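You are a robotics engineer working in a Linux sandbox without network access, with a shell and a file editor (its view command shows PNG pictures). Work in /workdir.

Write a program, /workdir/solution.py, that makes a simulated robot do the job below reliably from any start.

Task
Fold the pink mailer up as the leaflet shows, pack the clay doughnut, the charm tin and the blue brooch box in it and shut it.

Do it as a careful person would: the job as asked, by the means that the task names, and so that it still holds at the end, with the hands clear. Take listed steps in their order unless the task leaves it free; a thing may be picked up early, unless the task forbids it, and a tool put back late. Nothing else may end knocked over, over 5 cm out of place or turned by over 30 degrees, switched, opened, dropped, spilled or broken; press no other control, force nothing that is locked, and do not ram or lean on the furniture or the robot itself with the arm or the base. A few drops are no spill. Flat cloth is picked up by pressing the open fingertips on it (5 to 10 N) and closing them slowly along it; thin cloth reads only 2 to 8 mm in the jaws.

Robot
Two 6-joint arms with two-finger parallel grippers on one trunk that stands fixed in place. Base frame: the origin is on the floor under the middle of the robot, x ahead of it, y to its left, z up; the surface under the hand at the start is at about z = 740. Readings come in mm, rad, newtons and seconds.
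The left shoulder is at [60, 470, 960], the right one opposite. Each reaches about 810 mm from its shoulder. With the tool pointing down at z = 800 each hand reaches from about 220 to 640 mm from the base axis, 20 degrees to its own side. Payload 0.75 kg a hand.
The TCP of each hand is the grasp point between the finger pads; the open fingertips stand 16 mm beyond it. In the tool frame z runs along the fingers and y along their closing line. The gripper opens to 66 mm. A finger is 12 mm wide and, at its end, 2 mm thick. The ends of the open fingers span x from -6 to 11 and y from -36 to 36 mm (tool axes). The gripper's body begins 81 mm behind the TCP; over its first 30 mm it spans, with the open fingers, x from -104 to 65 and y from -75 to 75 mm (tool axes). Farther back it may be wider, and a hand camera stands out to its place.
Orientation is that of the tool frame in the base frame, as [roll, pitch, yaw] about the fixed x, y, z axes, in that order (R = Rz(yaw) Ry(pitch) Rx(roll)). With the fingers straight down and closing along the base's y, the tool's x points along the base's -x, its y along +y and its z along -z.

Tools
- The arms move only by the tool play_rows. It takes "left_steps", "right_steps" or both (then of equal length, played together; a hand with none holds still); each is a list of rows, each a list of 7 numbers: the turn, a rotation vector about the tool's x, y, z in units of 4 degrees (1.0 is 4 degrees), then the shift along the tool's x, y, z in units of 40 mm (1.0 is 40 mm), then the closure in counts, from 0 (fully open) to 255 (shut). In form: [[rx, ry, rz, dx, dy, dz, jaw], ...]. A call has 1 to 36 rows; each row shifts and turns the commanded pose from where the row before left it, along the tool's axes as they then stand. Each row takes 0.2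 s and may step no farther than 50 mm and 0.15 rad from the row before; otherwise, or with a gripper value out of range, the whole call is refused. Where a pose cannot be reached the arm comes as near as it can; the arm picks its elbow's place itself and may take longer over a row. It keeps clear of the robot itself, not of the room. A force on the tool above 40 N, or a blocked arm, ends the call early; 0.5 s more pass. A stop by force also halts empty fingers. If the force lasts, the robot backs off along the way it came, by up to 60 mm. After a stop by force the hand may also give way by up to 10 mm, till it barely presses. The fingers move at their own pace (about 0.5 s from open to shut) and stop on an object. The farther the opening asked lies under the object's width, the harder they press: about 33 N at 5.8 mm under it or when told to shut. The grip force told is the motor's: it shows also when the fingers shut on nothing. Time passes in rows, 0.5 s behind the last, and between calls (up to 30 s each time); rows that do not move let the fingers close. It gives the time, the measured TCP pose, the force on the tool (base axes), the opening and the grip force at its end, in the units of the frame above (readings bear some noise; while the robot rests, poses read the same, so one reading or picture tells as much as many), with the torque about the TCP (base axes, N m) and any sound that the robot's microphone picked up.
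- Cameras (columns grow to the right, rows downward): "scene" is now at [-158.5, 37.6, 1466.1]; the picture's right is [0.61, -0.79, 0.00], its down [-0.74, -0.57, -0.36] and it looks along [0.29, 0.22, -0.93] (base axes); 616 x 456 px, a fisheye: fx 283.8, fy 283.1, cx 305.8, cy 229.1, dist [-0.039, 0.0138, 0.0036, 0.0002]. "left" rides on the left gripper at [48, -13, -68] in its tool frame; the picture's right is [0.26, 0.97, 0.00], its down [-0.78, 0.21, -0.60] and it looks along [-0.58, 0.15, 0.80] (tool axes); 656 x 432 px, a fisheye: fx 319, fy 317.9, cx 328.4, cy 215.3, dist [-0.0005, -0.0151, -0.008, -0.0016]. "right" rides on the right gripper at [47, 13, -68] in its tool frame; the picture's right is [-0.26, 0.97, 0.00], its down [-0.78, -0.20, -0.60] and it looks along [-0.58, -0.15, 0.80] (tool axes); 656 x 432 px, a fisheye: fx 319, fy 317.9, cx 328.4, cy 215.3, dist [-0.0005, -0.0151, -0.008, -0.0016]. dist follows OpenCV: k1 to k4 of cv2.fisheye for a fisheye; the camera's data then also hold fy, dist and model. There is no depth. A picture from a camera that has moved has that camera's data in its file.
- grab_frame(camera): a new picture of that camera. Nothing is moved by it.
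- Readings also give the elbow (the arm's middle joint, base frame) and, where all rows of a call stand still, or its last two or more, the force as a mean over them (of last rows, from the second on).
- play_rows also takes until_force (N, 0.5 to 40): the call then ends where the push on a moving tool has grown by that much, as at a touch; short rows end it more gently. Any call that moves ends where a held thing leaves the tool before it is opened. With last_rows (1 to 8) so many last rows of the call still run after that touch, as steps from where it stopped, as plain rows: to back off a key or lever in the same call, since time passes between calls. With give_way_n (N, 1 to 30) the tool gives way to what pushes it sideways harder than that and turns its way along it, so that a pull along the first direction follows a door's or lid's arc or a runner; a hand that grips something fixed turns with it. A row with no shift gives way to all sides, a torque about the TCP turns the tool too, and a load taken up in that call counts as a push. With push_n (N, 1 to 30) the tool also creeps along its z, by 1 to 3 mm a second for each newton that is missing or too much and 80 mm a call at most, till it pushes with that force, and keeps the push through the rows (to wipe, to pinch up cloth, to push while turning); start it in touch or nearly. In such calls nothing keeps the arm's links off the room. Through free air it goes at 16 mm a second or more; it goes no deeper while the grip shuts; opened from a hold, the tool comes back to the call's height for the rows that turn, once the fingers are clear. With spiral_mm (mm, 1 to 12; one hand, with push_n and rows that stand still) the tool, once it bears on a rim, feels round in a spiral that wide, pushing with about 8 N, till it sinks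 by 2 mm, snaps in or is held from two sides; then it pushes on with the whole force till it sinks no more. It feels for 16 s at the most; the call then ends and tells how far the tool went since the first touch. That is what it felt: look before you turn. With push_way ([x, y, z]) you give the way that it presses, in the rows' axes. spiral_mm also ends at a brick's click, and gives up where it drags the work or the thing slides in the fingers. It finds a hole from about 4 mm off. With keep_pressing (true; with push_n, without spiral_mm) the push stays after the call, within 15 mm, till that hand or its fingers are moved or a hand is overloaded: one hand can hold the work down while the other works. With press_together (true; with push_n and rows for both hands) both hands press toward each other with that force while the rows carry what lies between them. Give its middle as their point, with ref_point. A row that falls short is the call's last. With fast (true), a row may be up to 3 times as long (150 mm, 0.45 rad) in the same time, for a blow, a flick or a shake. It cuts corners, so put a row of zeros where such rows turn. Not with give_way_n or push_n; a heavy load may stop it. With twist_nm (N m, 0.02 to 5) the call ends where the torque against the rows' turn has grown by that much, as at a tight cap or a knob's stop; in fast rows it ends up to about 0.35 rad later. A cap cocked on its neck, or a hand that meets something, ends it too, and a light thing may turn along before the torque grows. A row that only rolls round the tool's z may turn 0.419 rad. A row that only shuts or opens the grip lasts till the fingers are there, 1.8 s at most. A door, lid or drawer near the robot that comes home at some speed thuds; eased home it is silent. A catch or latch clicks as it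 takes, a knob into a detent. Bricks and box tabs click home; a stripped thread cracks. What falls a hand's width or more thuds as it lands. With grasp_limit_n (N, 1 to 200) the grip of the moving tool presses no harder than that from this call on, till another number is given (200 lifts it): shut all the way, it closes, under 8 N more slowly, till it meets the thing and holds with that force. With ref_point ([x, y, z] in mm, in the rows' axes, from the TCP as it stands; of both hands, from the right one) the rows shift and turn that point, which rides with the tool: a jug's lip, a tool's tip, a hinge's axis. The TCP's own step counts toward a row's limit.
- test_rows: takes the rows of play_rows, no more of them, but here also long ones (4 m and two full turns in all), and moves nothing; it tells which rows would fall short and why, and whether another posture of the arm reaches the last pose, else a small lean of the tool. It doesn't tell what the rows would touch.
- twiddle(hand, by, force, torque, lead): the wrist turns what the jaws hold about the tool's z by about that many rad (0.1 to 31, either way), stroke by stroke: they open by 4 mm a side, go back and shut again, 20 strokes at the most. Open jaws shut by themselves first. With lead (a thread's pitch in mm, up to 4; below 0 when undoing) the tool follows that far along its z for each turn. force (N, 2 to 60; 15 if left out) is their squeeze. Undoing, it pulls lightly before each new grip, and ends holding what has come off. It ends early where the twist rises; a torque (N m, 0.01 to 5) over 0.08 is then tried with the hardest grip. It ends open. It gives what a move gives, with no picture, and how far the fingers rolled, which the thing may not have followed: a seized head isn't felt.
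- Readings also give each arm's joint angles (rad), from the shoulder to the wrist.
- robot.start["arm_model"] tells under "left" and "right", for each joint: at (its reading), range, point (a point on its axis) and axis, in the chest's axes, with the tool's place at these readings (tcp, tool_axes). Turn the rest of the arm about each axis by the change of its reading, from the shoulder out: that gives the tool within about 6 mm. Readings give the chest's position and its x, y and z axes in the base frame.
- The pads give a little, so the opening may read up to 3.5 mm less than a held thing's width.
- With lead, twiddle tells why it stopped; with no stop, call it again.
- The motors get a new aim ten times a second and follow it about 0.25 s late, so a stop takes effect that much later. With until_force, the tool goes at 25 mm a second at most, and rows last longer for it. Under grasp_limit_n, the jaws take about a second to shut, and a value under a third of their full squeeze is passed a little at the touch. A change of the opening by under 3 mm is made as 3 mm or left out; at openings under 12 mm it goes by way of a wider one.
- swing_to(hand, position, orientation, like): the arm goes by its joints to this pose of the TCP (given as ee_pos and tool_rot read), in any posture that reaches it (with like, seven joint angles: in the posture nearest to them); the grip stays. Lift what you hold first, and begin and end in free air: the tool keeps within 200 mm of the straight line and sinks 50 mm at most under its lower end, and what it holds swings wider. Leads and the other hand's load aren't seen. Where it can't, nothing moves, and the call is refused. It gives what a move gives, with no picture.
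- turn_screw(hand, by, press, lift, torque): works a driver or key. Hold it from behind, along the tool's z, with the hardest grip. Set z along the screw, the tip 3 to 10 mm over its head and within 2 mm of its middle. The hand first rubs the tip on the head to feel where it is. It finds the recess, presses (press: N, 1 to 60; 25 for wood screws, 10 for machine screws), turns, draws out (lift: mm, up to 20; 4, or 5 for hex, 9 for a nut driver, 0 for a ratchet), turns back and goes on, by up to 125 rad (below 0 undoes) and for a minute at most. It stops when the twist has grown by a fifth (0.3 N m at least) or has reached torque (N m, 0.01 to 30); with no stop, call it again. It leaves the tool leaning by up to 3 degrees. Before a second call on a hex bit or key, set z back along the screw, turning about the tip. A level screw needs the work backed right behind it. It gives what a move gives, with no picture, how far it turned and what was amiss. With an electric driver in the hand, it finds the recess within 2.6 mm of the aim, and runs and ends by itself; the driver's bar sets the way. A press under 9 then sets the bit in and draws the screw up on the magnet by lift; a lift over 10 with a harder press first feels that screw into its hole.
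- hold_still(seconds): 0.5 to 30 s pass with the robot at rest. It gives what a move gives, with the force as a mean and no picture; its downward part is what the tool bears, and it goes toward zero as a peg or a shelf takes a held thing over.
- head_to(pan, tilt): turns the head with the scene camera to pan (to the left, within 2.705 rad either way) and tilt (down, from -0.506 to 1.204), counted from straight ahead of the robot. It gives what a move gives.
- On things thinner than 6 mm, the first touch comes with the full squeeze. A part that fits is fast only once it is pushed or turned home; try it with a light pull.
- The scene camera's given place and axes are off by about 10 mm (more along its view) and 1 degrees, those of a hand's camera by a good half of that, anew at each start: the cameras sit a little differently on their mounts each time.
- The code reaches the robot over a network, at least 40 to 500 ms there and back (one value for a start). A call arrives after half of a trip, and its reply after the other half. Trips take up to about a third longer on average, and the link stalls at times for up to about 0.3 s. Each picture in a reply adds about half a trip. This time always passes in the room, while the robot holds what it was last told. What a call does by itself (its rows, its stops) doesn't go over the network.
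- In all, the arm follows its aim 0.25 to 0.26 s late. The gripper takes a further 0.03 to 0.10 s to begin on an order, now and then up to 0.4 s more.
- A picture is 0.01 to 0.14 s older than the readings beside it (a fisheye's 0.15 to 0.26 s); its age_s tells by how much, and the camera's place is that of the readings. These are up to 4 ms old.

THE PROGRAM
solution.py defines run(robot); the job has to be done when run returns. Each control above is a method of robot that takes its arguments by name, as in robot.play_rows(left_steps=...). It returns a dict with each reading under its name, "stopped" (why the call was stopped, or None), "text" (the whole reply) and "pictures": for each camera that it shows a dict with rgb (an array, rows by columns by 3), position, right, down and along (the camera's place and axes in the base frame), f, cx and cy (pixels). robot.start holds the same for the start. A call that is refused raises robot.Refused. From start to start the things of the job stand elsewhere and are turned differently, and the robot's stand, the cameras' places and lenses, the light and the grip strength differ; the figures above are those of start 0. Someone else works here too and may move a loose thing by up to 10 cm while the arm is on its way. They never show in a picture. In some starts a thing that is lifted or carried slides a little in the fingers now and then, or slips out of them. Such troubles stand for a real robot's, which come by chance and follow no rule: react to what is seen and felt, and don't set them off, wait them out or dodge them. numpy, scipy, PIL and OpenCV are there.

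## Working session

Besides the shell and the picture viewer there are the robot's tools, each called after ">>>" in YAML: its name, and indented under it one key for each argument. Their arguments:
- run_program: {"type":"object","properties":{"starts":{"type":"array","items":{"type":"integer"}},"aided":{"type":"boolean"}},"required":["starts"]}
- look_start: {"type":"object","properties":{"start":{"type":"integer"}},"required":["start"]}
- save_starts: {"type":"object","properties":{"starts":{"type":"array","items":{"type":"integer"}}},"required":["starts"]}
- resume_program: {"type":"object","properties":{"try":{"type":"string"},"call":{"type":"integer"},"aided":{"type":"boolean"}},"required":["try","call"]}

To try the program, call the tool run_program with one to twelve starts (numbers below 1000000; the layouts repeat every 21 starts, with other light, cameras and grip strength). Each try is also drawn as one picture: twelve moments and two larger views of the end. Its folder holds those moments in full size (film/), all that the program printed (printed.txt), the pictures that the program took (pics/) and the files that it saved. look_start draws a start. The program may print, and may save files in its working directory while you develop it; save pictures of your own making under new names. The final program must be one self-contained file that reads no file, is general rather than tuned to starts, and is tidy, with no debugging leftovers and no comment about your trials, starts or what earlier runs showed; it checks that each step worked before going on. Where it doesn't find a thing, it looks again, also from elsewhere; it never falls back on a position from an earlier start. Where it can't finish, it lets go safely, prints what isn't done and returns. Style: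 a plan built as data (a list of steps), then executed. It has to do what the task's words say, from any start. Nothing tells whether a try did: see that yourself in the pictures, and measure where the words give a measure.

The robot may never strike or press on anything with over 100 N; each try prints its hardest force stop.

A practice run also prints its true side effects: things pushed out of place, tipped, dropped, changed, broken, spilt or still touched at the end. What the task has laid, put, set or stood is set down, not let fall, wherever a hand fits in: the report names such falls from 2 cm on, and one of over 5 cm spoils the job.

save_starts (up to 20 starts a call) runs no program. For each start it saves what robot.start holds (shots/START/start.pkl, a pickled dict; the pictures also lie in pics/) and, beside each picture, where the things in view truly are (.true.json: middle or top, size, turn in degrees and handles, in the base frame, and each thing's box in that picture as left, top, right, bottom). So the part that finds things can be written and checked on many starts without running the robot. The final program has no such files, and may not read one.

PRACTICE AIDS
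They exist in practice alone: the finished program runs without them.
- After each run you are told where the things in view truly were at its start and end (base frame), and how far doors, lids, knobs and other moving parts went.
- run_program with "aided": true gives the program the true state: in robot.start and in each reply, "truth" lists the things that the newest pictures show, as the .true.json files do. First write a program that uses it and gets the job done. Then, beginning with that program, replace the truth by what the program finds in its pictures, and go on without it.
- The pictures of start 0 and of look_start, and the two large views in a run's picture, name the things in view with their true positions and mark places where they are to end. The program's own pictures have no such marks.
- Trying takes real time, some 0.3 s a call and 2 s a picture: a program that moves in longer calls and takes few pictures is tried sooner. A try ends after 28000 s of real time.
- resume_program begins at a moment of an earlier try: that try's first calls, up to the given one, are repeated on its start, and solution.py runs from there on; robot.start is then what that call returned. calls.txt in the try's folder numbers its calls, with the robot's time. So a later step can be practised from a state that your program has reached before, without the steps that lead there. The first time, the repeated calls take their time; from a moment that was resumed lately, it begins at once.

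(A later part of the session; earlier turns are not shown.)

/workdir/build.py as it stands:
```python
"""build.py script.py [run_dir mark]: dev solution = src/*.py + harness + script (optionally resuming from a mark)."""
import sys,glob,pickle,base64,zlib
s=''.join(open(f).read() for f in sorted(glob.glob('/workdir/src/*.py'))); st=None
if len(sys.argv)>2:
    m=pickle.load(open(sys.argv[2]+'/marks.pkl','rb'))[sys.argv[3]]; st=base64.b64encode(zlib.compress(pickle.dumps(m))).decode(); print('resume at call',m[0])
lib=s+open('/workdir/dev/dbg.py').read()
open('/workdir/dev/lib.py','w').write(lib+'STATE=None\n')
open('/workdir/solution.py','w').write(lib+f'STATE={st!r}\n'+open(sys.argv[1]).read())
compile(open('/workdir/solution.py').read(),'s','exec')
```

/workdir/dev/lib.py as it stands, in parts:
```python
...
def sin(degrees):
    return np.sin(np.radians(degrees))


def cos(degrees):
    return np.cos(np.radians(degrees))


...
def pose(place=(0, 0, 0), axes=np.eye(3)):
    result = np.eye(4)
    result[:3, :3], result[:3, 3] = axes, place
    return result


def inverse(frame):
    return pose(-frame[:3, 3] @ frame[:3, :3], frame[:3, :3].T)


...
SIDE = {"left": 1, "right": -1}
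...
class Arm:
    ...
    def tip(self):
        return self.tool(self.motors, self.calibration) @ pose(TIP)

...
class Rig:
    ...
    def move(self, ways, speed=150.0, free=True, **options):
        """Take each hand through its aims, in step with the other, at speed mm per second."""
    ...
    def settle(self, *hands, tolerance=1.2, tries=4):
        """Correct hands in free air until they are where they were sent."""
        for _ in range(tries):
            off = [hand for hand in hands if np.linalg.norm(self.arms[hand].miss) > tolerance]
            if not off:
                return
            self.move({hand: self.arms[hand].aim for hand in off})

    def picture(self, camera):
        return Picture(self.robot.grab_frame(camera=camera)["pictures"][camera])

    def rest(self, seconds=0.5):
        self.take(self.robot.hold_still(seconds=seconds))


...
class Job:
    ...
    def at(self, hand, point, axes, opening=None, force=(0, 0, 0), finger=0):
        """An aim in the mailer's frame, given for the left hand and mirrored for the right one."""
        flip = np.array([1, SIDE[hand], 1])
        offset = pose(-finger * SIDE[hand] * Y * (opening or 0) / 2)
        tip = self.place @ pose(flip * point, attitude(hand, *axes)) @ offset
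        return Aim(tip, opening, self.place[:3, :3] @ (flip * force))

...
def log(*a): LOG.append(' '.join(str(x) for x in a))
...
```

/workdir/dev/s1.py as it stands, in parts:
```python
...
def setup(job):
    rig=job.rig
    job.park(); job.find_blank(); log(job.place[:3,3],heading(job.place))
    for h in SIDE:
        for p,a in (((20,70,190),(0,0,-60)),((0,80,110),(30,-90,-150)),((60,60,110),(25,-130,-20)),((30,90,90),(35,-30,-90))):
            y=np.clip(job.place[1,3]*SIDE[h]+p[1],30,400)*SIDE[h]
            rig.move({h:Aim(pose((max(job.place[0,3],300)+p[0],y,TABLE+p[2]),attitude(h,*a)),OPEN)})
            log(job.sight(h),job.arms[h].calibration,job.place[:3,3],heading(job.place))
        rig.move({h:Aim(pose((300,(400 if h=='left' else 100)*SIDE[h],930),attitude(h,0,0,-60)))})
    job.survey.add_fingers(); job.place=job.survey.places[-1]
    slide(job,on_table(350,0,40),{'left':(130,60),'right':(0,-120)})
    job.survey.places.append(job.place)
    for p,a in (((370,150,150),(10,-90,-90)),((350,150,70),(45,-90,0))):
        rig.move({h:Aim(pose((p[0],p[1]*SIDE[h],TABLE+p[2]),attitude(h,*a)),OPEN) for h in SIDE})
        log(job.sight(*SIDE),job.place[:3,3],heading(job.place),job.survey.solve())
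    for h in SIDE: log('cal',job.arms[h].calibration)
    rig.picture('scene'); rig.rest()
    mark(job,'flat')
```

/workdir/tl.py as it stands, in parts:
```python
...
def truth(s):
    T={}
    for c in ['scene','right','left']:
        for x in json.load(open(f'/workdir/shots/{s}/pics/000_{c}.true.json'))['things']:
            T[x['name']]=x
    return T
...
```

```bash
cd /workdir; sed -n '1,200p' runs/015_start13/log.txt | cut -c1-220 | tail -n 110
```

```text
44 t77 M[342, 32, 742]a23  
== flat (call 44)
45 t81 L[35.8 -0.1 29.6] miss[ 0.7  0.2 -0.4] F[-5  3  3] w59.8 R[-83.2 -34.6  56.6] miss[-0.1  0.4  2. ] F[-3 -6  1] w66.0 M[342, 32, 742]a23  
46 t83 L[36.1 -2.2  8.2] miss[ 1.9 -1.6  1.2] F[-4  7 23] w60.5 M[342, 31, 741]a23  
48 t85 R[-82.8 -33.5  16.2] miss[-0.6  1.4  1.6] F[0 2 2] w66.0 M[342, 31, 741]a23  
49 t86 R[-82.4 -35.2  14.8] miss[ 0.4 -0.1  0.2] F[1 1 2] w66.0 M[342, 31, 741]a23  
50 t87 R[-78.3 -33.7   7.5] miss[1.8 2.2 2. ] F[-2 -3  2] w66.0 M[343, 31, 741]a23  
51 t90 R[-76.1 -34.5   6.3] miss[0.5 0.7 0.2] F[-4 -3 -5] w66.0 M[343, 31, 741]a23  
52 t91 R[-63.9 -40.5  25.6] miss[11.6 -1.1  1.8] F[ 0  0 -4] w66.0 M[343, 31, 741]a23  
RES 8 3 25 0.3
53 t92 R[-85.7 -33.8  24. ] miss[0.6 1.5 1.5] F[ 3  8 -4] w66.0 M[343, 31, 741]a23  
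54 t93 R[-81.9 -35.1  14. ] miss[ 0.9  0.2 -0.6] F[-4 -6  3] w66.0 M[343, 31, 741]a23  
55 t94 R[-80.8 -34.7   5.8] miss[-0.1  0.3  0.2] F[-5 -8  5] w66.0 M[343, 31, 741]a23  
56 t97 R[-71.  -35.9   6.7] miss[5.7 1.4 0.6] F[-3  2 -5] w66.0 M[347, 31, 741]a24  
57 t98 R[-55.9 -47.4  26.3] miss[21.6 -4.4  2.4] F[ 0  0 -4] w66.0 M[348, 32, 741]a24  
RES 8 6 25 0.2
58 t100 R[-83.7 -34.5  24.4] miss[2.7 1.6 1.8] F[ 5  7 -4] w66.0 M[348, 32, 741]a24  
59 t101 R[-85.1 -33.3  22.4] miss[-1.2  1.3  1.2] F[ 3  7 -4] w66.0 M[348, 32, 741]a24  
60 t101 R[-85.2 -34.   23.1] miss[-1.   0.6  1.9] F[ 4  8 -4] w66.0 M[348, 31, 741]a24  
61 t102 R[-85.2 -34.1  23.3] miss[-1.   0.5  2.1] F[ 2  7 -4] w66.0 M[348, 31, 741]a24  
62 t103 R[-85.2 -34.1  23.4] miss[-1.   0.5  2.2] F[ 2  8 -3] w66.0 M[348, 31, 741]a24  
63 t104 R[-85.3 -34.2  23.5] miss[-1.   0.4  2.3] F[ 2  6 -4] w66.0 M[348, 31, 741]a24  
64 t105 R[-85.4 -34.2  23.6] miss[-3.  -0.3 11.4] F[ 2  6 -4] w66.0 M[348, 31, 741]a24  
65 t107 R[-72.4 -36.9  35.7] miss[ 6.3  0.6 22.9] F[ 0  0 -6] w66.0 M[348, 31, 741]a24  
66 t109 R[-70.1 -36.9  52.2] miss[ 6.   0.5 21.7] F[ 0  0 -5] w66.0 M[348, 31, 741]a24  
RES 20 3 25 0.2
67 t110 R[-90.9 -32.2  50.3] miss[-3.3  1.6 21. ] F[ 2  8 -2] w66.0 M[348, 31, 741]a24  
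68 t111 R[-87.7 -31.6  40.8] miss[-4.3  1.9 19.6] F[-2 -5  3] w66.0 M[348, 31, 741]a24  
69 t112 R[-87.  -31.1  37.2] miss[-3.8  2.6 15.9] F[-2 -6  2] w66.0 M[348, 31, 741]a24  
70 t113 R[-85.6 -29.6  37.5] miss[-3.1  4.5 16.2] F[ 0 -1  1] w66.0 M[348, 31, 741]a24  
71 t114 R[-85.6 -29.9  37.2] miss[-3.   4.2 15.9] F[ 0 -1  1] w66.0 M[348, 31, 741]a24  
72 t114 R[-85.8 -30.2  36.7] miss[-3.   3.9 15.4] F[-1  0  2] w66.0 M[348, 31, 741]a24  
73 t115 R[-85.8 -30.3  36.6] miss[-4.9  3.  24.3] F[-1  0  2] w66.0 M[348, 31, 741]a24  
74 t118 R[-65.2 -43.   43.1] miss[15.3 -2.2 30.3] F[ 0  1 -4] w66.0 M[348, 31, 741]a24  
75 t119 R[-63.  -43.6  57.7] miss[15.1 -3.  27.2] F[-1  0 -5] w66.0 M[348, 31, 741]a24  
RES 20 6 25 0.2
76 t120 R[-92.4 -32.7  56. ] miss[-4.5  0.6 26.8] F[ 3  7 -3] w66.0 M[348, 31, 741]a24  
77 t122 R[-97.6 -29.6  54.2] miss[-10.5   1.5  25.3] F[ 1  7 -2] w66.0 M[348, 31, 741]a24  
78 t122 R[-97.7 -29.5  54.3] miss[-10.6   1.5  25.4] F[ 2  7 -2] w66.0 M[348, 31, 741]a24  
79 t123 R[-97.7 -29.6  54.4] miss[-10.6   1.4  25.5] F[ 2  6 -4] w66.0 M[348, 31, 741]a24  
80 t124 R[-97.8 -29.6  54.5] miss[-10.7   1.4  25.6] F[ 2  6 -4] w66.0 M[348, 31, 741]a24  
81 t125 R[-97.9 -29.7  54.5] miss[-10.7   1.3  25.6] F[ 1  6 -3] w66.0 M[348, 31, 741]a24  
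82 t126 R[-98.  -29.6  54.6] miss[-12.7   0.5  34.7] F[ 2  6 -3] w66.0 M[348, 31, 741]a24  
83 t128 R[-77.9 -43.   69.6] miss[ 7.3 -5.6 49.1] F[ 1  2 -4] w66.0 M[348, 31, 741]a24  
84 t130 R[-72.4 -39.5  85. ] miss[ 8.5 -1.4 46.9] F[ 0  0 -6] w66.0 M[348, 31, 741]a24  
RES 35 6 25 0.2
85 t131 R[-100.9  -28.7   86.3] miss[-10.2   2.5  49.4] F[ 3  8 -3] w66.0 M[348, 31, 741]a24  
86 t132 R[-80.5 -40.1  57.7] miss[ 4.1 -3.8 43.1] F[-4 -7  1] w66.0 M[348, 31, 741]a24  
87 t133 R[-87.1 -40.4  52.2] miss[-1.9 -6.6 37.6] F[1 2 2] w66.0 M[348, 31, 741]a24  
88 t134 R[-88.9 -41.   50. ] miss[-3.3 -7.9 35.4] F[1 2 1] w66.0 M[348, 31, 741]a24  
89 t135 R[-89.8 -41.7  47.3] miss[-3.9 -8.9 32.7] F[0 2 3] w66.0 M[348, 31, 741]a24  
90 t136 R[-90.7 -42.4  44.6] miss[-4.4 -9.9 30. ] F[1 1 3] w66.0 M[348, 31, 741]a24  
91 t137 R[-90.2 -42.3  33.8] miss[ -5.8 -10.3  28.2] F[-2 -4  2] w66.0 M[348, 31, 741]a24  
92 t140 R[-68.  -46.7  39.3] miss[12.7 -7.3 33.2] F[ 1  1 -4] w66.0 M[348, 31, 741]a24  
93 t143 R[-65.9 -47.7  53.4] miss[12.5 -8.5 29.6] F[ 0  1 -5] w66.0 M[348, 31, 741]a24  
RES 8 4.5 10 0.2
94 t144 R[-92.3 -41.6  54. ] miss[-2.5 -8.2 31.4] F[ 4  9 -3] w66.0 M[348, 31, 741]a24  
95 t145 R[-91.4 -40.6  42. ] miss[-5.8 -8.5 27.4] F[-2 -5  2] w66.0 M[348, 31, 741]a24  
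96 t146 R[-94.9 -45.5  37.3] miss[ -7.1 -14.4  22.7] F[0 1 1] w66.0 M[348, 31, 741]a24  
97 t147 R[-94.5 -42.9  35.9] miss[ -7.7 -11.8  21.3] F[-3 -6  1] w66.0 M[348, 31, 741]a24  
98 t148 R[-92.  -43.7  33.5] miss[ -5.1 -11.6  18.9] F[-2 -4  3] w66.0 M[348, 31, 741]a24  
99 t148 R[-91.7 -43.4  31. ] miss[ -4.9 -11.2  16.4] F[-1 -3  2] w66.0 M[348, 31, 741]a24  
100 t150 R[-90.  -41.8  22.2] miss[-5.8 -9.9 16.6] F[0 2 2] w66.0 M[348, 31, 741]a24  
101 t152 R[-65.3 -52.4  27.5] miss[ 17.4 -11.6  21.4] F[ 0  0 -5] w66.0 M[348, 31, 741]a24  
102 t155 R[-50.  -52.2  53.6] miss[  8.1 -15.2   1.3] F[-4 -6  2] w66.0 M[348, 31, 741]a24  
RES 8 6 30 0.2
103 t157 R[-87.1 -41.1  68.5] miss[ 2.1 -5.8 18.9] F[ 4  9 -2] w66.0 M[348, 31, 741]a24  
REST60 0.2
104 t158 R[-88.4 -43.8  31. ] miss[ -1.7 -10.3  16.4] F[-1 -2  2] w66.0 M[348, 31, 741]a24  
105 t159 R[-97.3 -45.7  24.6] miss[ -9.2 -15.5  10. ] F[1 2 1] w66.0 M[348, 31, 741]a24  
106 t160 R[-91.9 -44.9  25.7] miss[ -4.6 -12.6  11.1] F[-3 -5  2] w66.0 M[348, 31, 741]a24  
107 t161 R[-90.8 -43.4  24.6] miss[ -4.1 -10.8  10. ] F[-1 -3  3] w66.0 M[348, 31, 741]a24  
108 t161 R[-91.5 -42.7  22. ] miss[ -5.  -10.5   7.4] F[-2 -4  2] w66.0 M[348, 31, 741]a24  
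109 t163 R[-91.4 -42.3   9.8] miss[ -6.9 -10.8   4.2] F[-1 -4  2] w66.0 M[348, 31, 741]a24  
110 t165 R[-65.7 -48.8  15.9] miss[15.6 -8.4  9.9] F[ 2  2 -6] w66.0 M[348, 31, 741]a24  
111 t168 R[-49.7 -49.4  42.9] miss[  7.4 -12.5  -9.4] F[-4 -7  1] w66.0 M[348, 31, 741]a24  
RES 8 6 30 0.2
112 t170 R[-85.5 -38.8  56.6] miss[ 2.6 -3.   7. ] F[ 3  9 -2] w66.0 M[348, 31, 741]a24  
REST60 0.2
113 t171 R[-89.2 -41.5  19.5] miss[-3.3 -8.5  5. ] F[ 0 -2  2] w66.0 M[348, 31, 741]a24  
114 t172 R[-88.  -40.5  19.3] miss[-2.6 -7.1  4.7] F[1 1 2] w66.0 M[348, 31, 741]a24  
115 t173 R[-88.6 -39.4  18.6] miss[-3.6 -6.3  4. ] F[1 1 3] w66.0 M[348, 31, 741]a24  
116 t174 R[-88.8 -39.7  15.9] miss[-3.7 -6.6  1.3] F[1 2 2] w66.0 M[348, 31, 741]a24  
117 t175 R[-89.2 -40.   15. ] miss[-4.  -7.1  0.4] F[-1 -2  2] w66.0 M[348, 31, 741]a24  
118 t176 R[-88.6 -39.4   5.8] miss[-5.5 -7.1  0.2] F[-2 -3  2] w66.0 M[348, 31, 741]a24  
119 t178 R[-63.9 -46.9  11.4] miss[16.5 -6.   5.3] F[ 0 -2 -4] w66.0 M[349, 31, 741]a24  
120 t182 R[-46.3 -46.7  37.2] miss[  9.4  -8.7 -15.1] F[-4 -8  1] w66.0 M[349, 31, 741]a24  
RES 8 6 30 -0.0
121 t183 R[-83.7 -34.6  51.6] miss[2.7 1.5 2. ] F[ 3  9 -3] w66.0 M[349, 31, 741]a24  
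REST60 -0.0
124 t185 R[-112.3  -24.8   46.1] miss[-15.2   4.7  37.1] F[ 2  8 -3] w0.0 M[349, 31, 741]a24  
125 t189 R[-13.6 -73.3  36.1] miss[ 17.5 -34.2  15.8] F[-5 -4  2] w0.0 M[349, 31, 741]a24  
MAX -0.0
126 t199 M[349, 31, 741]a24  
MAX -0.0
127 t202 R[-86.6 -20.4  76.3] miss[-9.9 11.6 38.7] F[-2 -7  1] w0.0 M[349, 31, 741]a24  
REST -0.0
128 t205 R[ -12.2 -132.2   54.7] miss[ 22.1 -11.3  22.7] F[1 0 3] w0.0 M[349, 31, 741]a24  
130 t207 R[ -44.9 -133.1   71.8] miss[23.9 -0.2 39.8] F[ 7  8 -2] w0.0 M[349, 31, 741]a24  
NEG -15 0.0 -0.0
131 t208 R[ -53.4 -128.9   75.5] miss[24.9  0.4 43.5] F[ 6  7 -2] w0.0 M[349, 31, 741]a24  
NEG -30 0.0 -0.0
132 t210 R[ -60.9 -122.2   78. ] miss[25.5  1.1 46. ] F[ 6  7 -2] w0.0 M[349, 31, 741]a24  
NEG -45 0.0 -0.0
133 t211 R[ -66.5 -114.2   79.9] miss[26.3  1.  47.9] F[ 7  6 -3] w0.0 M[349, 31, 741]a24  
NEG -60 0.0 -0.0
134 t214 R[  17.4 -125.8  137.3] miss[52.1 15.2 37.3] F[-7 -9 -1] w0.0 M[349, 31, 741]a24  
NEGREST 0.0 -0.0
== end (call 137)
real 323 cpu 7
```

```bash
cd /workdir; python3 -c "
import pickle
R=pickle.load(open('runs/015_start13/rec.pkl','rb'))
for n,name,kw,rep in R:
    if n in (51,56,60,65,83):
        print(n,name,[k for k in rep if not k.startswith(('left','right'))]); print([l for l in rep['text'].split('\n') if not l.startswith(('left_','right_','chest','head'))][:6])
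"; for s in 15 7 19; do echo S$s; grep -A16 '== flat' runs/015_start$s/log.txt | cut -c1-170; grep -B12 '== flat' runs/015_start$s/log.txt | grep -E 'True|False|cal'; done;  grep -B12 '== flat' runs/015_start13/log.txt | grep -E 'True|False|cal'
```

```text
51 play_rows ['stopped', 'text', 't', 'chest position', 'chest axes', 'head pan, tilt', 'truth', 'pictures']
['t: 89.5', "right joints allow a turn about the tool's z of: [3.665, -2.269]"]
56 play_rows ['stopped', 'text', 't', 'chest position', 'chest axes', 'head pan, tilt', 'truth', 'pictures']
['t: 96.9', "right joints allow a turn about the tool's z of: [3.665, -2.269]"]
60 play_rows ['stopped', 'text', 't', 'chest position', 'chest axes', 'head pan, tilt', 'truth', 'pictures']
['t: 101.4', "right joints allow a turn about the tool's z of: [3.316, -2.618]"]
65 play_rows ['stopped', 'text', 't', 'chest position', 'chest axes', 'head pan, tilt', 'truth', 'pictures']
['t: 107.2', "right joints allow a turn about the tool's z of: [3.491, -2.618]"]
83 play_rows ['stopped', 'text', 't', 'chest position', 'chest axes', 'head pan, tilt', 'truth', 'pictures']
['t: 128.1', "right joints allow a turn about the tool's z of: [3.142, -2.967]"]
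S15
== flat (call 44)
45 t84 L[34.7  0.4 30.9] miss[-0.5  0.2  0.9] F[-4  4  2] w59.5 R[-83.2 -33.8  55.4] miss[-0.5  1.1  0.8] F[-2 -6  1] w65.6 M[343, 28, 742]a30  
46 t86 L[35.  -0.   7.3] miss[-0.  -0.   0.3] F[-4  6 22] w59.8 M[343, 28, 741]a30  
48 t88 R[-83.3 -32.7  14. ] miss[-1.5  1.7 -0.6] F[1 1 2] w65.6 M[343, 28, 741]a30  
49 t89 R[-82.2 -34.7  14.5] miss[ 0.4  0.5 -0.1] F[ 3  8 -4] w65.6 M[343, 28, 741]a30  
50 t90 R[-79.9 -34.5   6.6] miss[0.6 0.9 1. ] F[-3 -6  3] w65.6 M[343, 28, 741]a30  
51 t93 R[-76.3 -33.4   6.4] miss[-0.4  1.6  0.3] F[-3  0 -5] w65.9 M[343, 28, 741]a30  
52 t94 R[-66.9 -39.2  25.9] miss[ 8.4 -0.   2.1] F[ 0  0 -4] w65.6 M[343, 28, 741]a30  
RES 8 3 25 0.6
53 t96 R[-85.7 -34.7  23.3] miss[0.8 0.8 0.7] F[ 4  7 -4] w65.6 M[343, 28, 741]a30  
54 t97 R[-82.7 -34.2  14.5] miss[-0.3  0.7 -0.1] F[-2 -6  2] w65.6 M[343, 28, 741]a30  
55 t98 R[-80.3 -34.3   6.3] miss[0.1 0.9 0.7] F[-4 -7  4] w65.8 M[343, 28, 741]a30  
56 t100 R[-71.1 -36.8   7. ] miss[5.8 1.3 0.9] F[-5 -3 -5] w65.9 M[347, 29, 741]a31 front=1 
57 t102 R[-59.6 -44.4  27.2] miss[17.3 -0.9  3.4] F[ 0 -1 -5] w65.6 M[348, 29, 741]a31  
RES 8 6 25 0.0
58 t103 R[-87.  -36.2  22.5] miss[ 0.5 -1.1 -0.1] F[ 4  7 -4] w65.6 M[348, 29, 741]a31  
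59 t104 R[-85.5 -33.9  21.4] miss[-1.4  0.4  0.1] F[ 2  7 -4] w65.6 M[348, 29, 741]a31  
True [344.2  26.1 740. ] 30.05661791289058 0.46647392790287917
True [344.7  26.7 740. ] 30.085616112978414 0.48667713248480654
cal [  8.   -2.6  11.5 -15.4   3.9  20.    5.   -1.2   1.   -0.3   4.1  -2.3  -7.5   5.2  -6.3]
cal [ 10.9   7.7  -6.8 -47.2 -23.2  -0.4  -5.    1.2   0.1   0.8   4.8  -1.3   5.7  -3.5   3.2]
== flat (call 44)
S7
== flat (call 44)
45 t85 L[28.2  0.1 35.6] miss[-6.1 -3.   5.6] F[-5  4  2] w59.6 R[-83.  -34.8  54.3] miss[ 0.2  0.3 -0.3] F[-4 -7  1] w66.0 M[323, 42, 742]a28  
46 t87 L[27.6  1.1  8.4] miss[-7.1 -2.4  1.4] F[-1  3 16] w58.8 M[323, 42, 742]a28  
48 t89 R[-83.2 -35.8  14.3] miss[ 0.  -0.9 -0.3] F[0 2 2] w66.0 M[323, 42, 742]a28  
49 t90 R[-80.7 -35.6   6.5] miss[ 0.4 -0.5  0.9] F[-2 -5  3] w66.0 M[323, 41, 742]a28  
50 t93 R[-75.7 -34.8   8. ] miss[0.9 0.7 1.9] F[-5 -5 -4] w66.0 M[323, 42, 742]a27t1  
51 t94 R[-74.5 -34.7  21.2] miss[-0.5  0.1 -2.6] F[-2  0 -7] w66.0 M[323, 42, 744]a27t3 front=7 back=3 
RES 8 3 25 6.9
52 t96 R[-86.2 -35.2  23.7] miss[0.6 0.1 1.1] F[ 5  9 -4] w66.0 M[323, 42, 742]a27  
53 t97 R[-80.9 -35.   14.6] miss[1.7 0.9 0. ] F[-3 -6  3] w66.0 M[323, 42, 742]a27  
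54 t98 R[-80.4 -35.3   6.1] miss[ 0.5 -0.1  0.5] F[-4 -8  5] w66.0 M[323, 42, 742]a27  
55 t100 R[-71.4 -35.9   7.6] miss[5.3 1.6 1.5] F[-4  1 -5] w66.0 M[327, 43, 742]a28  
56 t102 R[-70.3 -36.9  22.6] miss[ 4.2  0.1 -1.2] F[-4 -2 -6] w66.0 M[327, 43, 744]a28t3 front=8 back=3 
RES 8 6 25 7.7
57 t103 R[-87.  -34.8  22.9] miss[-0.2  0.1  0.3] F[ 4  8 -3] w66.0 M[327, 43, 742]a28  
58 t104 R[-76.7 -35.3  35.4] miss[ 7.1  3.3 14.1] F[4 4 7] w66.0 M[327, 43, 742]a28  
59 t105 R[-76.5 -35.1  35.9] miss[ 7.2  3.6 14.6] F[4 4 7] w66.0 M[327, 43, 742]a28  
True [323.5  33.7 740. ] 26.924357832061652 0.41976975177040404
True [324.   34.2 740. ] 26.885457998171557 0.4658068150578099
cal [  1.4  -0.   -7.1 -58.4 -12.7  48.2   2.9  -0.2  -0.8   5.5   1.7  -0.3  -4.1   3.2   5.5]
cal [  9.6  -0.6   3.7 -73.8   6.1  -1.   -2.9   0.2  -0.4   0.9   9.2  -5.2  -4.4   1.2   2.9]
== flat (call 44)
S19
== flat (call 44)
45 t89 L[33.2 -0.9 31.8] miss[-1.1 -1.7  1.8] F[-4  4  3] w59.9 R[-82.7 -33.9  55.5] miss[-0.   1.2  0.9] F[-3 -6  2] w65.7 M[342, 23, 742]a32  
46 t91 L[34.7 -1.8  8.2] miss[ 0.7 -1.7  1.2] F[-6  6 21] w60.3 M[342, 23, 741]a32  
48 t93 R[-83.6 -33.2  16. ] miss[-1.6  1.1  1.4] F[0 1 3] w65.7 M[342, 23, 741]a32  
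49 t94 R[-83.  -34.7  14.9] miss[-0.3  0.2  0.3] F[-3 -7  2] w65.7 M[342, 23, 741]a32  
50 t95 R[-79.3 -34.8   6.4] miss[1.2 1.  0.8] F[-4 -6  2] w65.7 M[342, 23, 741]a32  
51 t98 R[-75.7 -35.1   6.2] miss[1.  0.5 0.1] F[-2 -1 -4] w65.9 M[342, 23, 741]a32  
52 t99 R[-66.1 -39.3  27.2] miss[9.  0.6 3.4] F[ 0  0 -4] w65.7 M[342, 23, 741]a32  
RES 8 3 25 0.2
53 t101 R[-84.2 -35.3  23.1] miss[2.4 1.1 0.5] F[ 4  8 -4] w65.7 M[342, 23, 741]a32  
54 t102 R[-81.4 -35.   14.5] miss[ 1.2  0.7 -0.1] F[-3 -5  2] w65.7 M[342, 23, 741]a32  
55 t104 R[-79.4 -34.6   6.4] miss[1.  1.1 0.8] F[-4 -7  4] w65.7 M[342, 23, 741]a32  
56 t106 R[-70.2 -37.6   7.8] miss[7.  1.2 1.7] F[-6 -6 -4] w65.9 M[347, 24, 741]a33 front=1 
57 t108 R[-59.7 -43.9  27.6] miss[17.   0.   3.7] F[ 0  0 -4] w65.7 M[347, 24, 741]a33  
RES 8 6 25 0.1
58 t109 R[-84.3 -34.1  23.1] miss[1.7 2.1 0.5] F[ 3  7 -4] w65.7 M[347, 24, 741]a33  
59 t110 R[-84.2 -33.6  21.6] miss[-0.5  1.3  0.3] F[ 2  7 -4] w65.7 M[347, 24, 741]a33  
True [339.1  21.7 740. ] 31.81679373365088 0.4548255980805544
True [339.   22.3 740. ] 31.865783191364493 0.47607145084996216
cal [  3.6  -4.7   9.1  -8.5  -6.9  56.3  -1.3  -0.9   0.1  -0.2   3.2  -8.7 -15.    0.5  -9.7]
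cal [ -8.9  -3.5   8.9  13.1  16.8 -95.6   1.3   0.9  -0.2  -2.1   0.3   4.7   3.4  -2.6   4.3]
== flat (call 44)
True [337.1  32.6 740. ] 22.772454760883328 0.4185422645295603
True [337.6  32.2 740. ] 22.75407828507407 0.47684468602901947
cal [ 10.3  -4.9  10.8 -23.5  16.5 -90.2   1.7  -0.4  -0.3   8.2  -0.   -3.2  -5.9  -6.9   0.5]
cal [ -3.4  -8.8  11.2  13.2   1.5 -43.8  -1.7   0.4   0.3   1.1   7.5 -15.1   0.4  14.4  -1.2]
== flat (call 44)
```

```bash
cd /workdir; cat dev/s5.py; echo ------; cat dev/s6.py | tail -n 42; cat tl.py; python3 -c "
from tl import *
for s in range(21):
    T=truth(s)
    T=T if isinstance(T,dict) else {t['name']:t for t in T}
    print(s,' | '.join(f\"{k.split()[-1][:5]} {[int(v) for v in (t.get('centre') or t.get('top'))[:2]]} {t['yaw']:.0f}\" for k,t in T.items() if 'now' not in t))
print([ (k,t.get('size')) for k,t in T.items() if 'now' not in t])
"
```

```text
def script(job):
    rig=job.rig; h,o='left','right'; ao=(35,-90,-90); S=rig.robot
    rig.move({o:job.at(o,(-40,20,20),ao,0),h:job.at(h,(-78,146,50),(15,-90,0),66,finger=1)}); rig.settle(o)
    rig.move({o:[job.at(o,(-40,20,6),ao),job.at(o,(-40,20,6),ao,force=(0,0,-12))]},25,False)
    name='left front ear'
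    A=lambda y,z,f=(0,0,0),lean=15:job.at(h,(-78,y,z),(lean,-90,0),66,f,1)
    e=137.7; push=4
    E=lambda a:A(85+52.7*cos(a)+1.5*sin(a),1.5+52.7*sin(a)-1.5*cos(a),(0,-push*cos(a),-push*sin(a)))
    rig.picture(h)
    for top in (25,45,60,75,75):
        log('--- edge',top)
        rig.move({h:A(e+8,12)}); rig.settle(h,tolerance=2.5)
        rig.move({h:[A(e+6,0),A(e+6,0,(0,0,-1.5))]},25,False)
        rig.move({h:[A(e,0,(0,-1,-1)),A(e,0,(0,-push,-0.5))]},12,False)
        rig.move({h:[E(t) for t in (3,6,10)]},15,False)
        rig.move({h:[E(t) for t in np.arange(15,top+1,5)]},30,False)
        rig.move({h:A(e+12,52*sin(top))},60,False); rig.rest(2)
        if S.folds[name]>8: break
    if S.folds[name]>5:
        P=lambda a,r=42:A(85+r*cos(a)+1.5*sin(a),1.5+r*sin(a)-1.5*cos(a),lean=np.interp(a,(60,130),(50,15)))
        rig.move({h:[A(e+10,15,lean=50),A(e+10,2,lean=50),P(5)]},60,False)
        last=10
        for a,hold in ((75,0),(90,0),(90,10),(110,0),(130,0),(150,0),(170,0),(180,0)):
            log('--- ear',a,hold)
            rig.move({h:[P(t) for t in np.linspace(last,a,8)]},80,False)
            if hold: rig.rest(hold)
            last=max(5,a*0.4-15)
            rig.move({h:[P(t) for t in np.linspace(a,last,8)]},100,False); rig.rest(2)
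        rig.picture(h); rig.rest(20)
------
    rig.picture('scene'); rig.rest()
    mark(job,'flat'); script2(job)
def script2(job):
    rig=job.rig; h,o='left','right'; ao=(45,-90,-90); S=rig.robot
    rig.move({o:job.at(o,(-15,45,25),ao,60),h:job.at(h,(-78,146,50),(15,-90,0),66,finger=1)})
    rig.move({o:[job.at(o,(-15,45,7),ao),job.at(o,(-15,45,7),ao,force=(0,0,-12))]},25,False)
    A=lambda y,z,f=(0,0,0),lean=15:job.at(h,(x0,y,z),(lean,-90,0),66,f,1)
    def edge(c,r,top,push=4):
        e=c+r
        E=lambda a:A(c+r*cos(a)+1.5*sin(a),1.5+r*sin(a)-1.5*cos(a),(0,-push*cos(a),-push*sin(a)))
        rig.move({h:A(e+8,12)}); rig.settle(h,tolerance=2.5)
        rig.move({h:A(e+4,0)},25,False)
        rig.move({h:[A(e,0,(0,-push,0)),A(e,0.5,(0,-push,0)),A(e,1,(0,-push,0))]},12,False)
        rig.move({h:[E(t) for t in (3,6,10)]},15,False)
        rig.move({h:[E(t) for t in np.arange(15,top+1,5)]},30,False)
        rig.move({h:A(e+12,52*sin(top))},60,False)
    x0=-78; rig.picture(h)
    edge(85,52.7,45)
    P=lambda a,r=42:A(85+r*cos(a)+1.5*sin(a),1.5+r*sin(a)-1.5*cos(a),lean=np.interp(a,(40,100),(50,15)))
    rig.move({h:[A(148,15,lean=50),A(148,6,lean=50),P(9)]},60,False)
    last=10
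    for a,hold in ((100,0),(100,10),(100,20),(100,30),(100,30)):
        log('--- ear',a,hold)
        rig.move({h:[P(t) for t in np.linspace(last,a,6)]},120,False)
        if hold: rig.rest(hold)
        last=30
        rig.move({h:[P(t) for t in np.linspace(a,last,6)]},120,False)
    log('--- reverse')
    Q=lambda a,r=42:A(85+r*cos(a)-3.5*sin(a),1.5+r*sin(a)+1.5*cos(a),lean=5)
    rig.move({h:[A(130,65),A(75,65,lean=5),Q(105)]}); last=105
    for a in (50,25,0):
        rig.move({h:[Q(t) for t in np.linspace(last,a,6)]},120,False); last=90
        rig.move({h:[Q(t) for t in np.linspace(a,last,6)]},120,False)
    rig.move({h:[A(80,70),A(150,70)]})
    log('--- side')
    x0=0; rig.move({h:A(208,50)}); rig.picture(h)
    edge(145,55,70)
    rig.move({h:[A(210,15,lean=50),A(210,7,lean=50),A(188,7,lean=50)]},60,False)
    P=lambda a,r=98:A(88+r*cos(a),1.5+r*sin(a),lean=np.interp(a,(40,100),(50,15)))
    rig.move({h:[P(a,100-a/4) for a in (15,30,45,60,75,90,100,110)]},60,False); rig.rest(20)
    rig.move({h:[P(a,75) for a in (90,75,60,45)]+[A(200,110)]},100,False)
    rig.picture(h); rig.picture(o); rig.picture('scene')
import json,pickle,numpy as np
def truth(s):
    T={}
    for c in ['scene','right','left']:
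        for x in json.load(open(f'/workdir/shots/{s}/pics/000_{c}.true.json'))['things']:
            T[x['name']]=x
    return T
def start(s): return pickle.load(open(f'/workdir/shots/{s}/start.pkl','rb'))
0 maile [255, 162] -64 | dough [548, -24] -55 | insid [259, 163] -64 | tin [440, -124] -18 | box [478, 368] 169
1 maile [271, 151] -58 | dough [618, -193] 81 | insid [274, 153] -58 | tin [485, -110] 3 | box [559, 355] -97
2 maile [320, 81] -74 | dough [543, -78] -145 | insid [324, 82] -74 | tin [456, -53] -109 | box [543, 415] 47 | leafl [733, 189] -78
3 maile [303, 159] -96 | dough [434, -149] 62 | insid [307, 159] -96 | tin [576, 1] 87 | box [511, 413] 119
4 maile [251, 25] -75 | dough [471, -120] 95 | insid [255, 26] -75 | tin [536, -97] 2 | box [314, 311] 79
5 maile [332, 218] -110 | dough [335, -42] -122 | insid [336, 217] -110 | tin [563, -137] 35 | box [532, 422] -123
6 maile [287, 189] -90 | dough [476, -88] 107 | insid [291, 189] -90 | tin [467, 17] 7 | box [553, 336] 100
7 maile [321, 183] -93 | dough [599, -123] -114 | insid [325, 183] -93 | tin [499, -16] -116 | box [597, 350] 179
8 maile [352, 174] -85 | dough [537, -145] -80 | insid [356, 175] -85 | tin [496, -37] -91 | box [566, 388] -146
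9 maile [318, 175] -122 | dough [576, -44] 92 | insid [322, 173] -122 | tin [383, -178] 34 | box [552, 362] 132
10 maile [427, 168] -60 | dough [530, -173] 30 | insid [430, 170] -60 | tin [444, -124] -21 | box [444, 393] -150
11 maile [360, 47] -60 | dough [622, -142] -169 | insid [363, 49] -60 | tin [554, -90] -13 | box [555, 323] 102
12 maile [315, 82] -79 | dough [456, -167] -136 | insid [319, 83] -79 | tin [487, -93] 54 | box [521, 411] 59
13 maile [334, 77] -100 | dough [431, -231] 68 | insid [338, 76] -100 | tin [610, -134] -156 | box [458, 366] 113
14 maile [292, 147] -102 | dough [493, -169] -81 | insid [296, 146] -102 | tin [614, -92] -176 | box [521, 400] 31
15 maile [356, 134] -86 | dough [551, -220] -62 | insid [360, 134] -86 | tin [616, -73] 147 | box [564, 353] -15
16 maile [381, 203] -91 | dough [503, 37] -39 | insid [385, 203] -91 | tin [503, -119] 15 | box [527, 375] -19
17 maile [378, 130] -89 | dough [489, -44] 99 | insid [382, 131] -89 | tin [577, -111] -161 | box [605, 335] -156
18 maile [329, 188] -80 | dough [561, 81] -78 | insid [333, 189] -80 | tin [386, -93] -69 | box [528, 442] 80
19 maile [290, 93] -83 | dough [604, -115] -112 | insid [294, 93] -83 | tin [580, 18] 9 | box [508, 323] 117
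20 maile [327, 283] -103 | dough [481, -114] 54 | insid [331, 282] -103 | tin [531, 19] -35 | box [550, 101] -83
[('pink mailer', [176.0, 113.0, 3.0]), ('clay doughnut', [40.0, 39.0, 18.0]), ('pink mailer inside', [132.0, 86.0]), ('charm tin', [44.0, 44.0, 20.0]), ('blue brooch box', [48.0, 36.0, 20.0])]
```

```bash
cd /workdir; sed -e "s/slide(job,on_table(350,0,40),{'left':(130,60),'right':(0,-120)})/slide(job,on_table(335,-10,0),{'left':(0,130),'right':(0,-130)})/" dev/s1.py > dev/s9.py; cat >> dev/s9.py <<'E'
def script(job):
    setup(job)
    rig=job.rig; S=rig.robot; ao=(45,-90,-90)
    def res(tag,*names): log('RES',tag,[round(S.folds.get(h+' '+n,-99),1) for n in names],(inverse(job.place)@job.arms[h].tip@pose(Y*33*SIDE[h]))[:3,3])
    def hold(o,p):
        rig.move({o:job.at(o,(*p,25),ao,60)})
        rig.move({o:[job.at(o,(*p,7),ao),job.at(o,(*p,7),ao,force=(0,0,-14))]},25,False)
    A=lambda y,z,f=(0,0,0),lean=15:job.at(h,(x0,y,z),(lean,-90,0),66,f,1)
    def touch(e,push,lean):
        rig.move({h:A(e+8,12,lean=lean)}); rig.settle(h,tolerance=2.5)
        rig.move({h:[A(e+5,0,lean=lean),A(e+5,0,(0,0,-1.5),lean)]},25,False)
        rig.move({h:[A(e,0,(0,-1,-1),lean),A(e,0,(0,-push,-0.5),lean)]},12,False)
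    def E(c,r,a,push,lean): return A(c+r*cos(a)+1.5*sin(a),2+r*sin(a)-1.5*cos(a),(0,-push*cos(a),-push*sin(a)),lean)
    C=('outer','top','inner')
    for h,o,lean in (('left','right',15),('right','left',40)):
        x0=0; rig.move({k:job.at(k,(0,208,130),(15,-90,0),66) for k in SIDE}); hold(o,(0,45))
        touch(200,3.5,lean); res('touch',*C); last=0
        for a in (6,15,30,45):
            rig.move({h:[E(145,55,t,3.5,lean) for t in np.linspace(last,a,4)[1:]]},30,False); last=a; res(f'chain{a}',*C); rig.rest(3); res('  +3s',*C)
        rig.move({h:A(212,40,lean=lean)},60,False); res('rest',*C)
        rig.move({h:[A(210,15,lean=50),A(210,4,lean=50),A(188,5,lean=50)]},60,False)
        P=lambda a,r=98:A(88+r*cos(a),1.5+r*sin(a),lean=np.interp(a,(40,100),(50,15)))
        rig.move({h:[P(a,100-a/4) for a in (15,30,45,60,75,90,100,110)]},60,False); res('max',*C); rig.rest(10)
        rig.move({h:[P(a,75) for a in (90,75,60,45)]+[A(200,110)]},100,False); res('rest',*C); rig.picture(h)
        rig.move({h:[A(190,130),A(110,130),A(110,90),A(160,60),A(185,30),A(188,4)]},100,False); res('neg',*C); rig.rest(5);  rig.picture(h)
        rig.move({h:[A(188,30),A(160,60),A(120,90),A(120,130),A(200,130)]},100,False); res('rest',*C)
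        x0=85; N=('back ear',)
        rig.move({h:[A(160,130),A(150,60)]})
        touch(137.7,3.5,lean); res('touch',*N); last=0
        for a in (15,45):
            rig.move({h:[E(85,52.7,t,3.5,lean) for t in np.linspace(last,a,5)[1:]]},30,False); last=a; res(f'ear{a}',*N); rig.rest(2); res('  +2s',*N)
        rig.move({h:A(150,40,lean=lean)},60,False); res('rest',*N)
        P=lambda a,r=42:A(85+r*cos(a)+1.5*sin(a),1.5+r*sin(a)-1.5*cos(a),lean=np.interp(a,(40,100),(50,10)))
        rig.move({h:[A(148,15,lean=50),A(148,5,lean=50),P(8)]},60,False)
        rig.move({h:[P(t) for t in np.linspace(10,178,15)]},80,False); res('max',*N); rig.rest(10)
        rig.move({h:[P(t) for t in np.linspace(170,60,8)]},100,False); res('rest',*N)
        rig.move({h:A(150,130),o:job.at(o,(0,0,130),ao)})
    rig.picture('scene')
E
python3 build.py dev/s9.py
```

```text
(no output)
```

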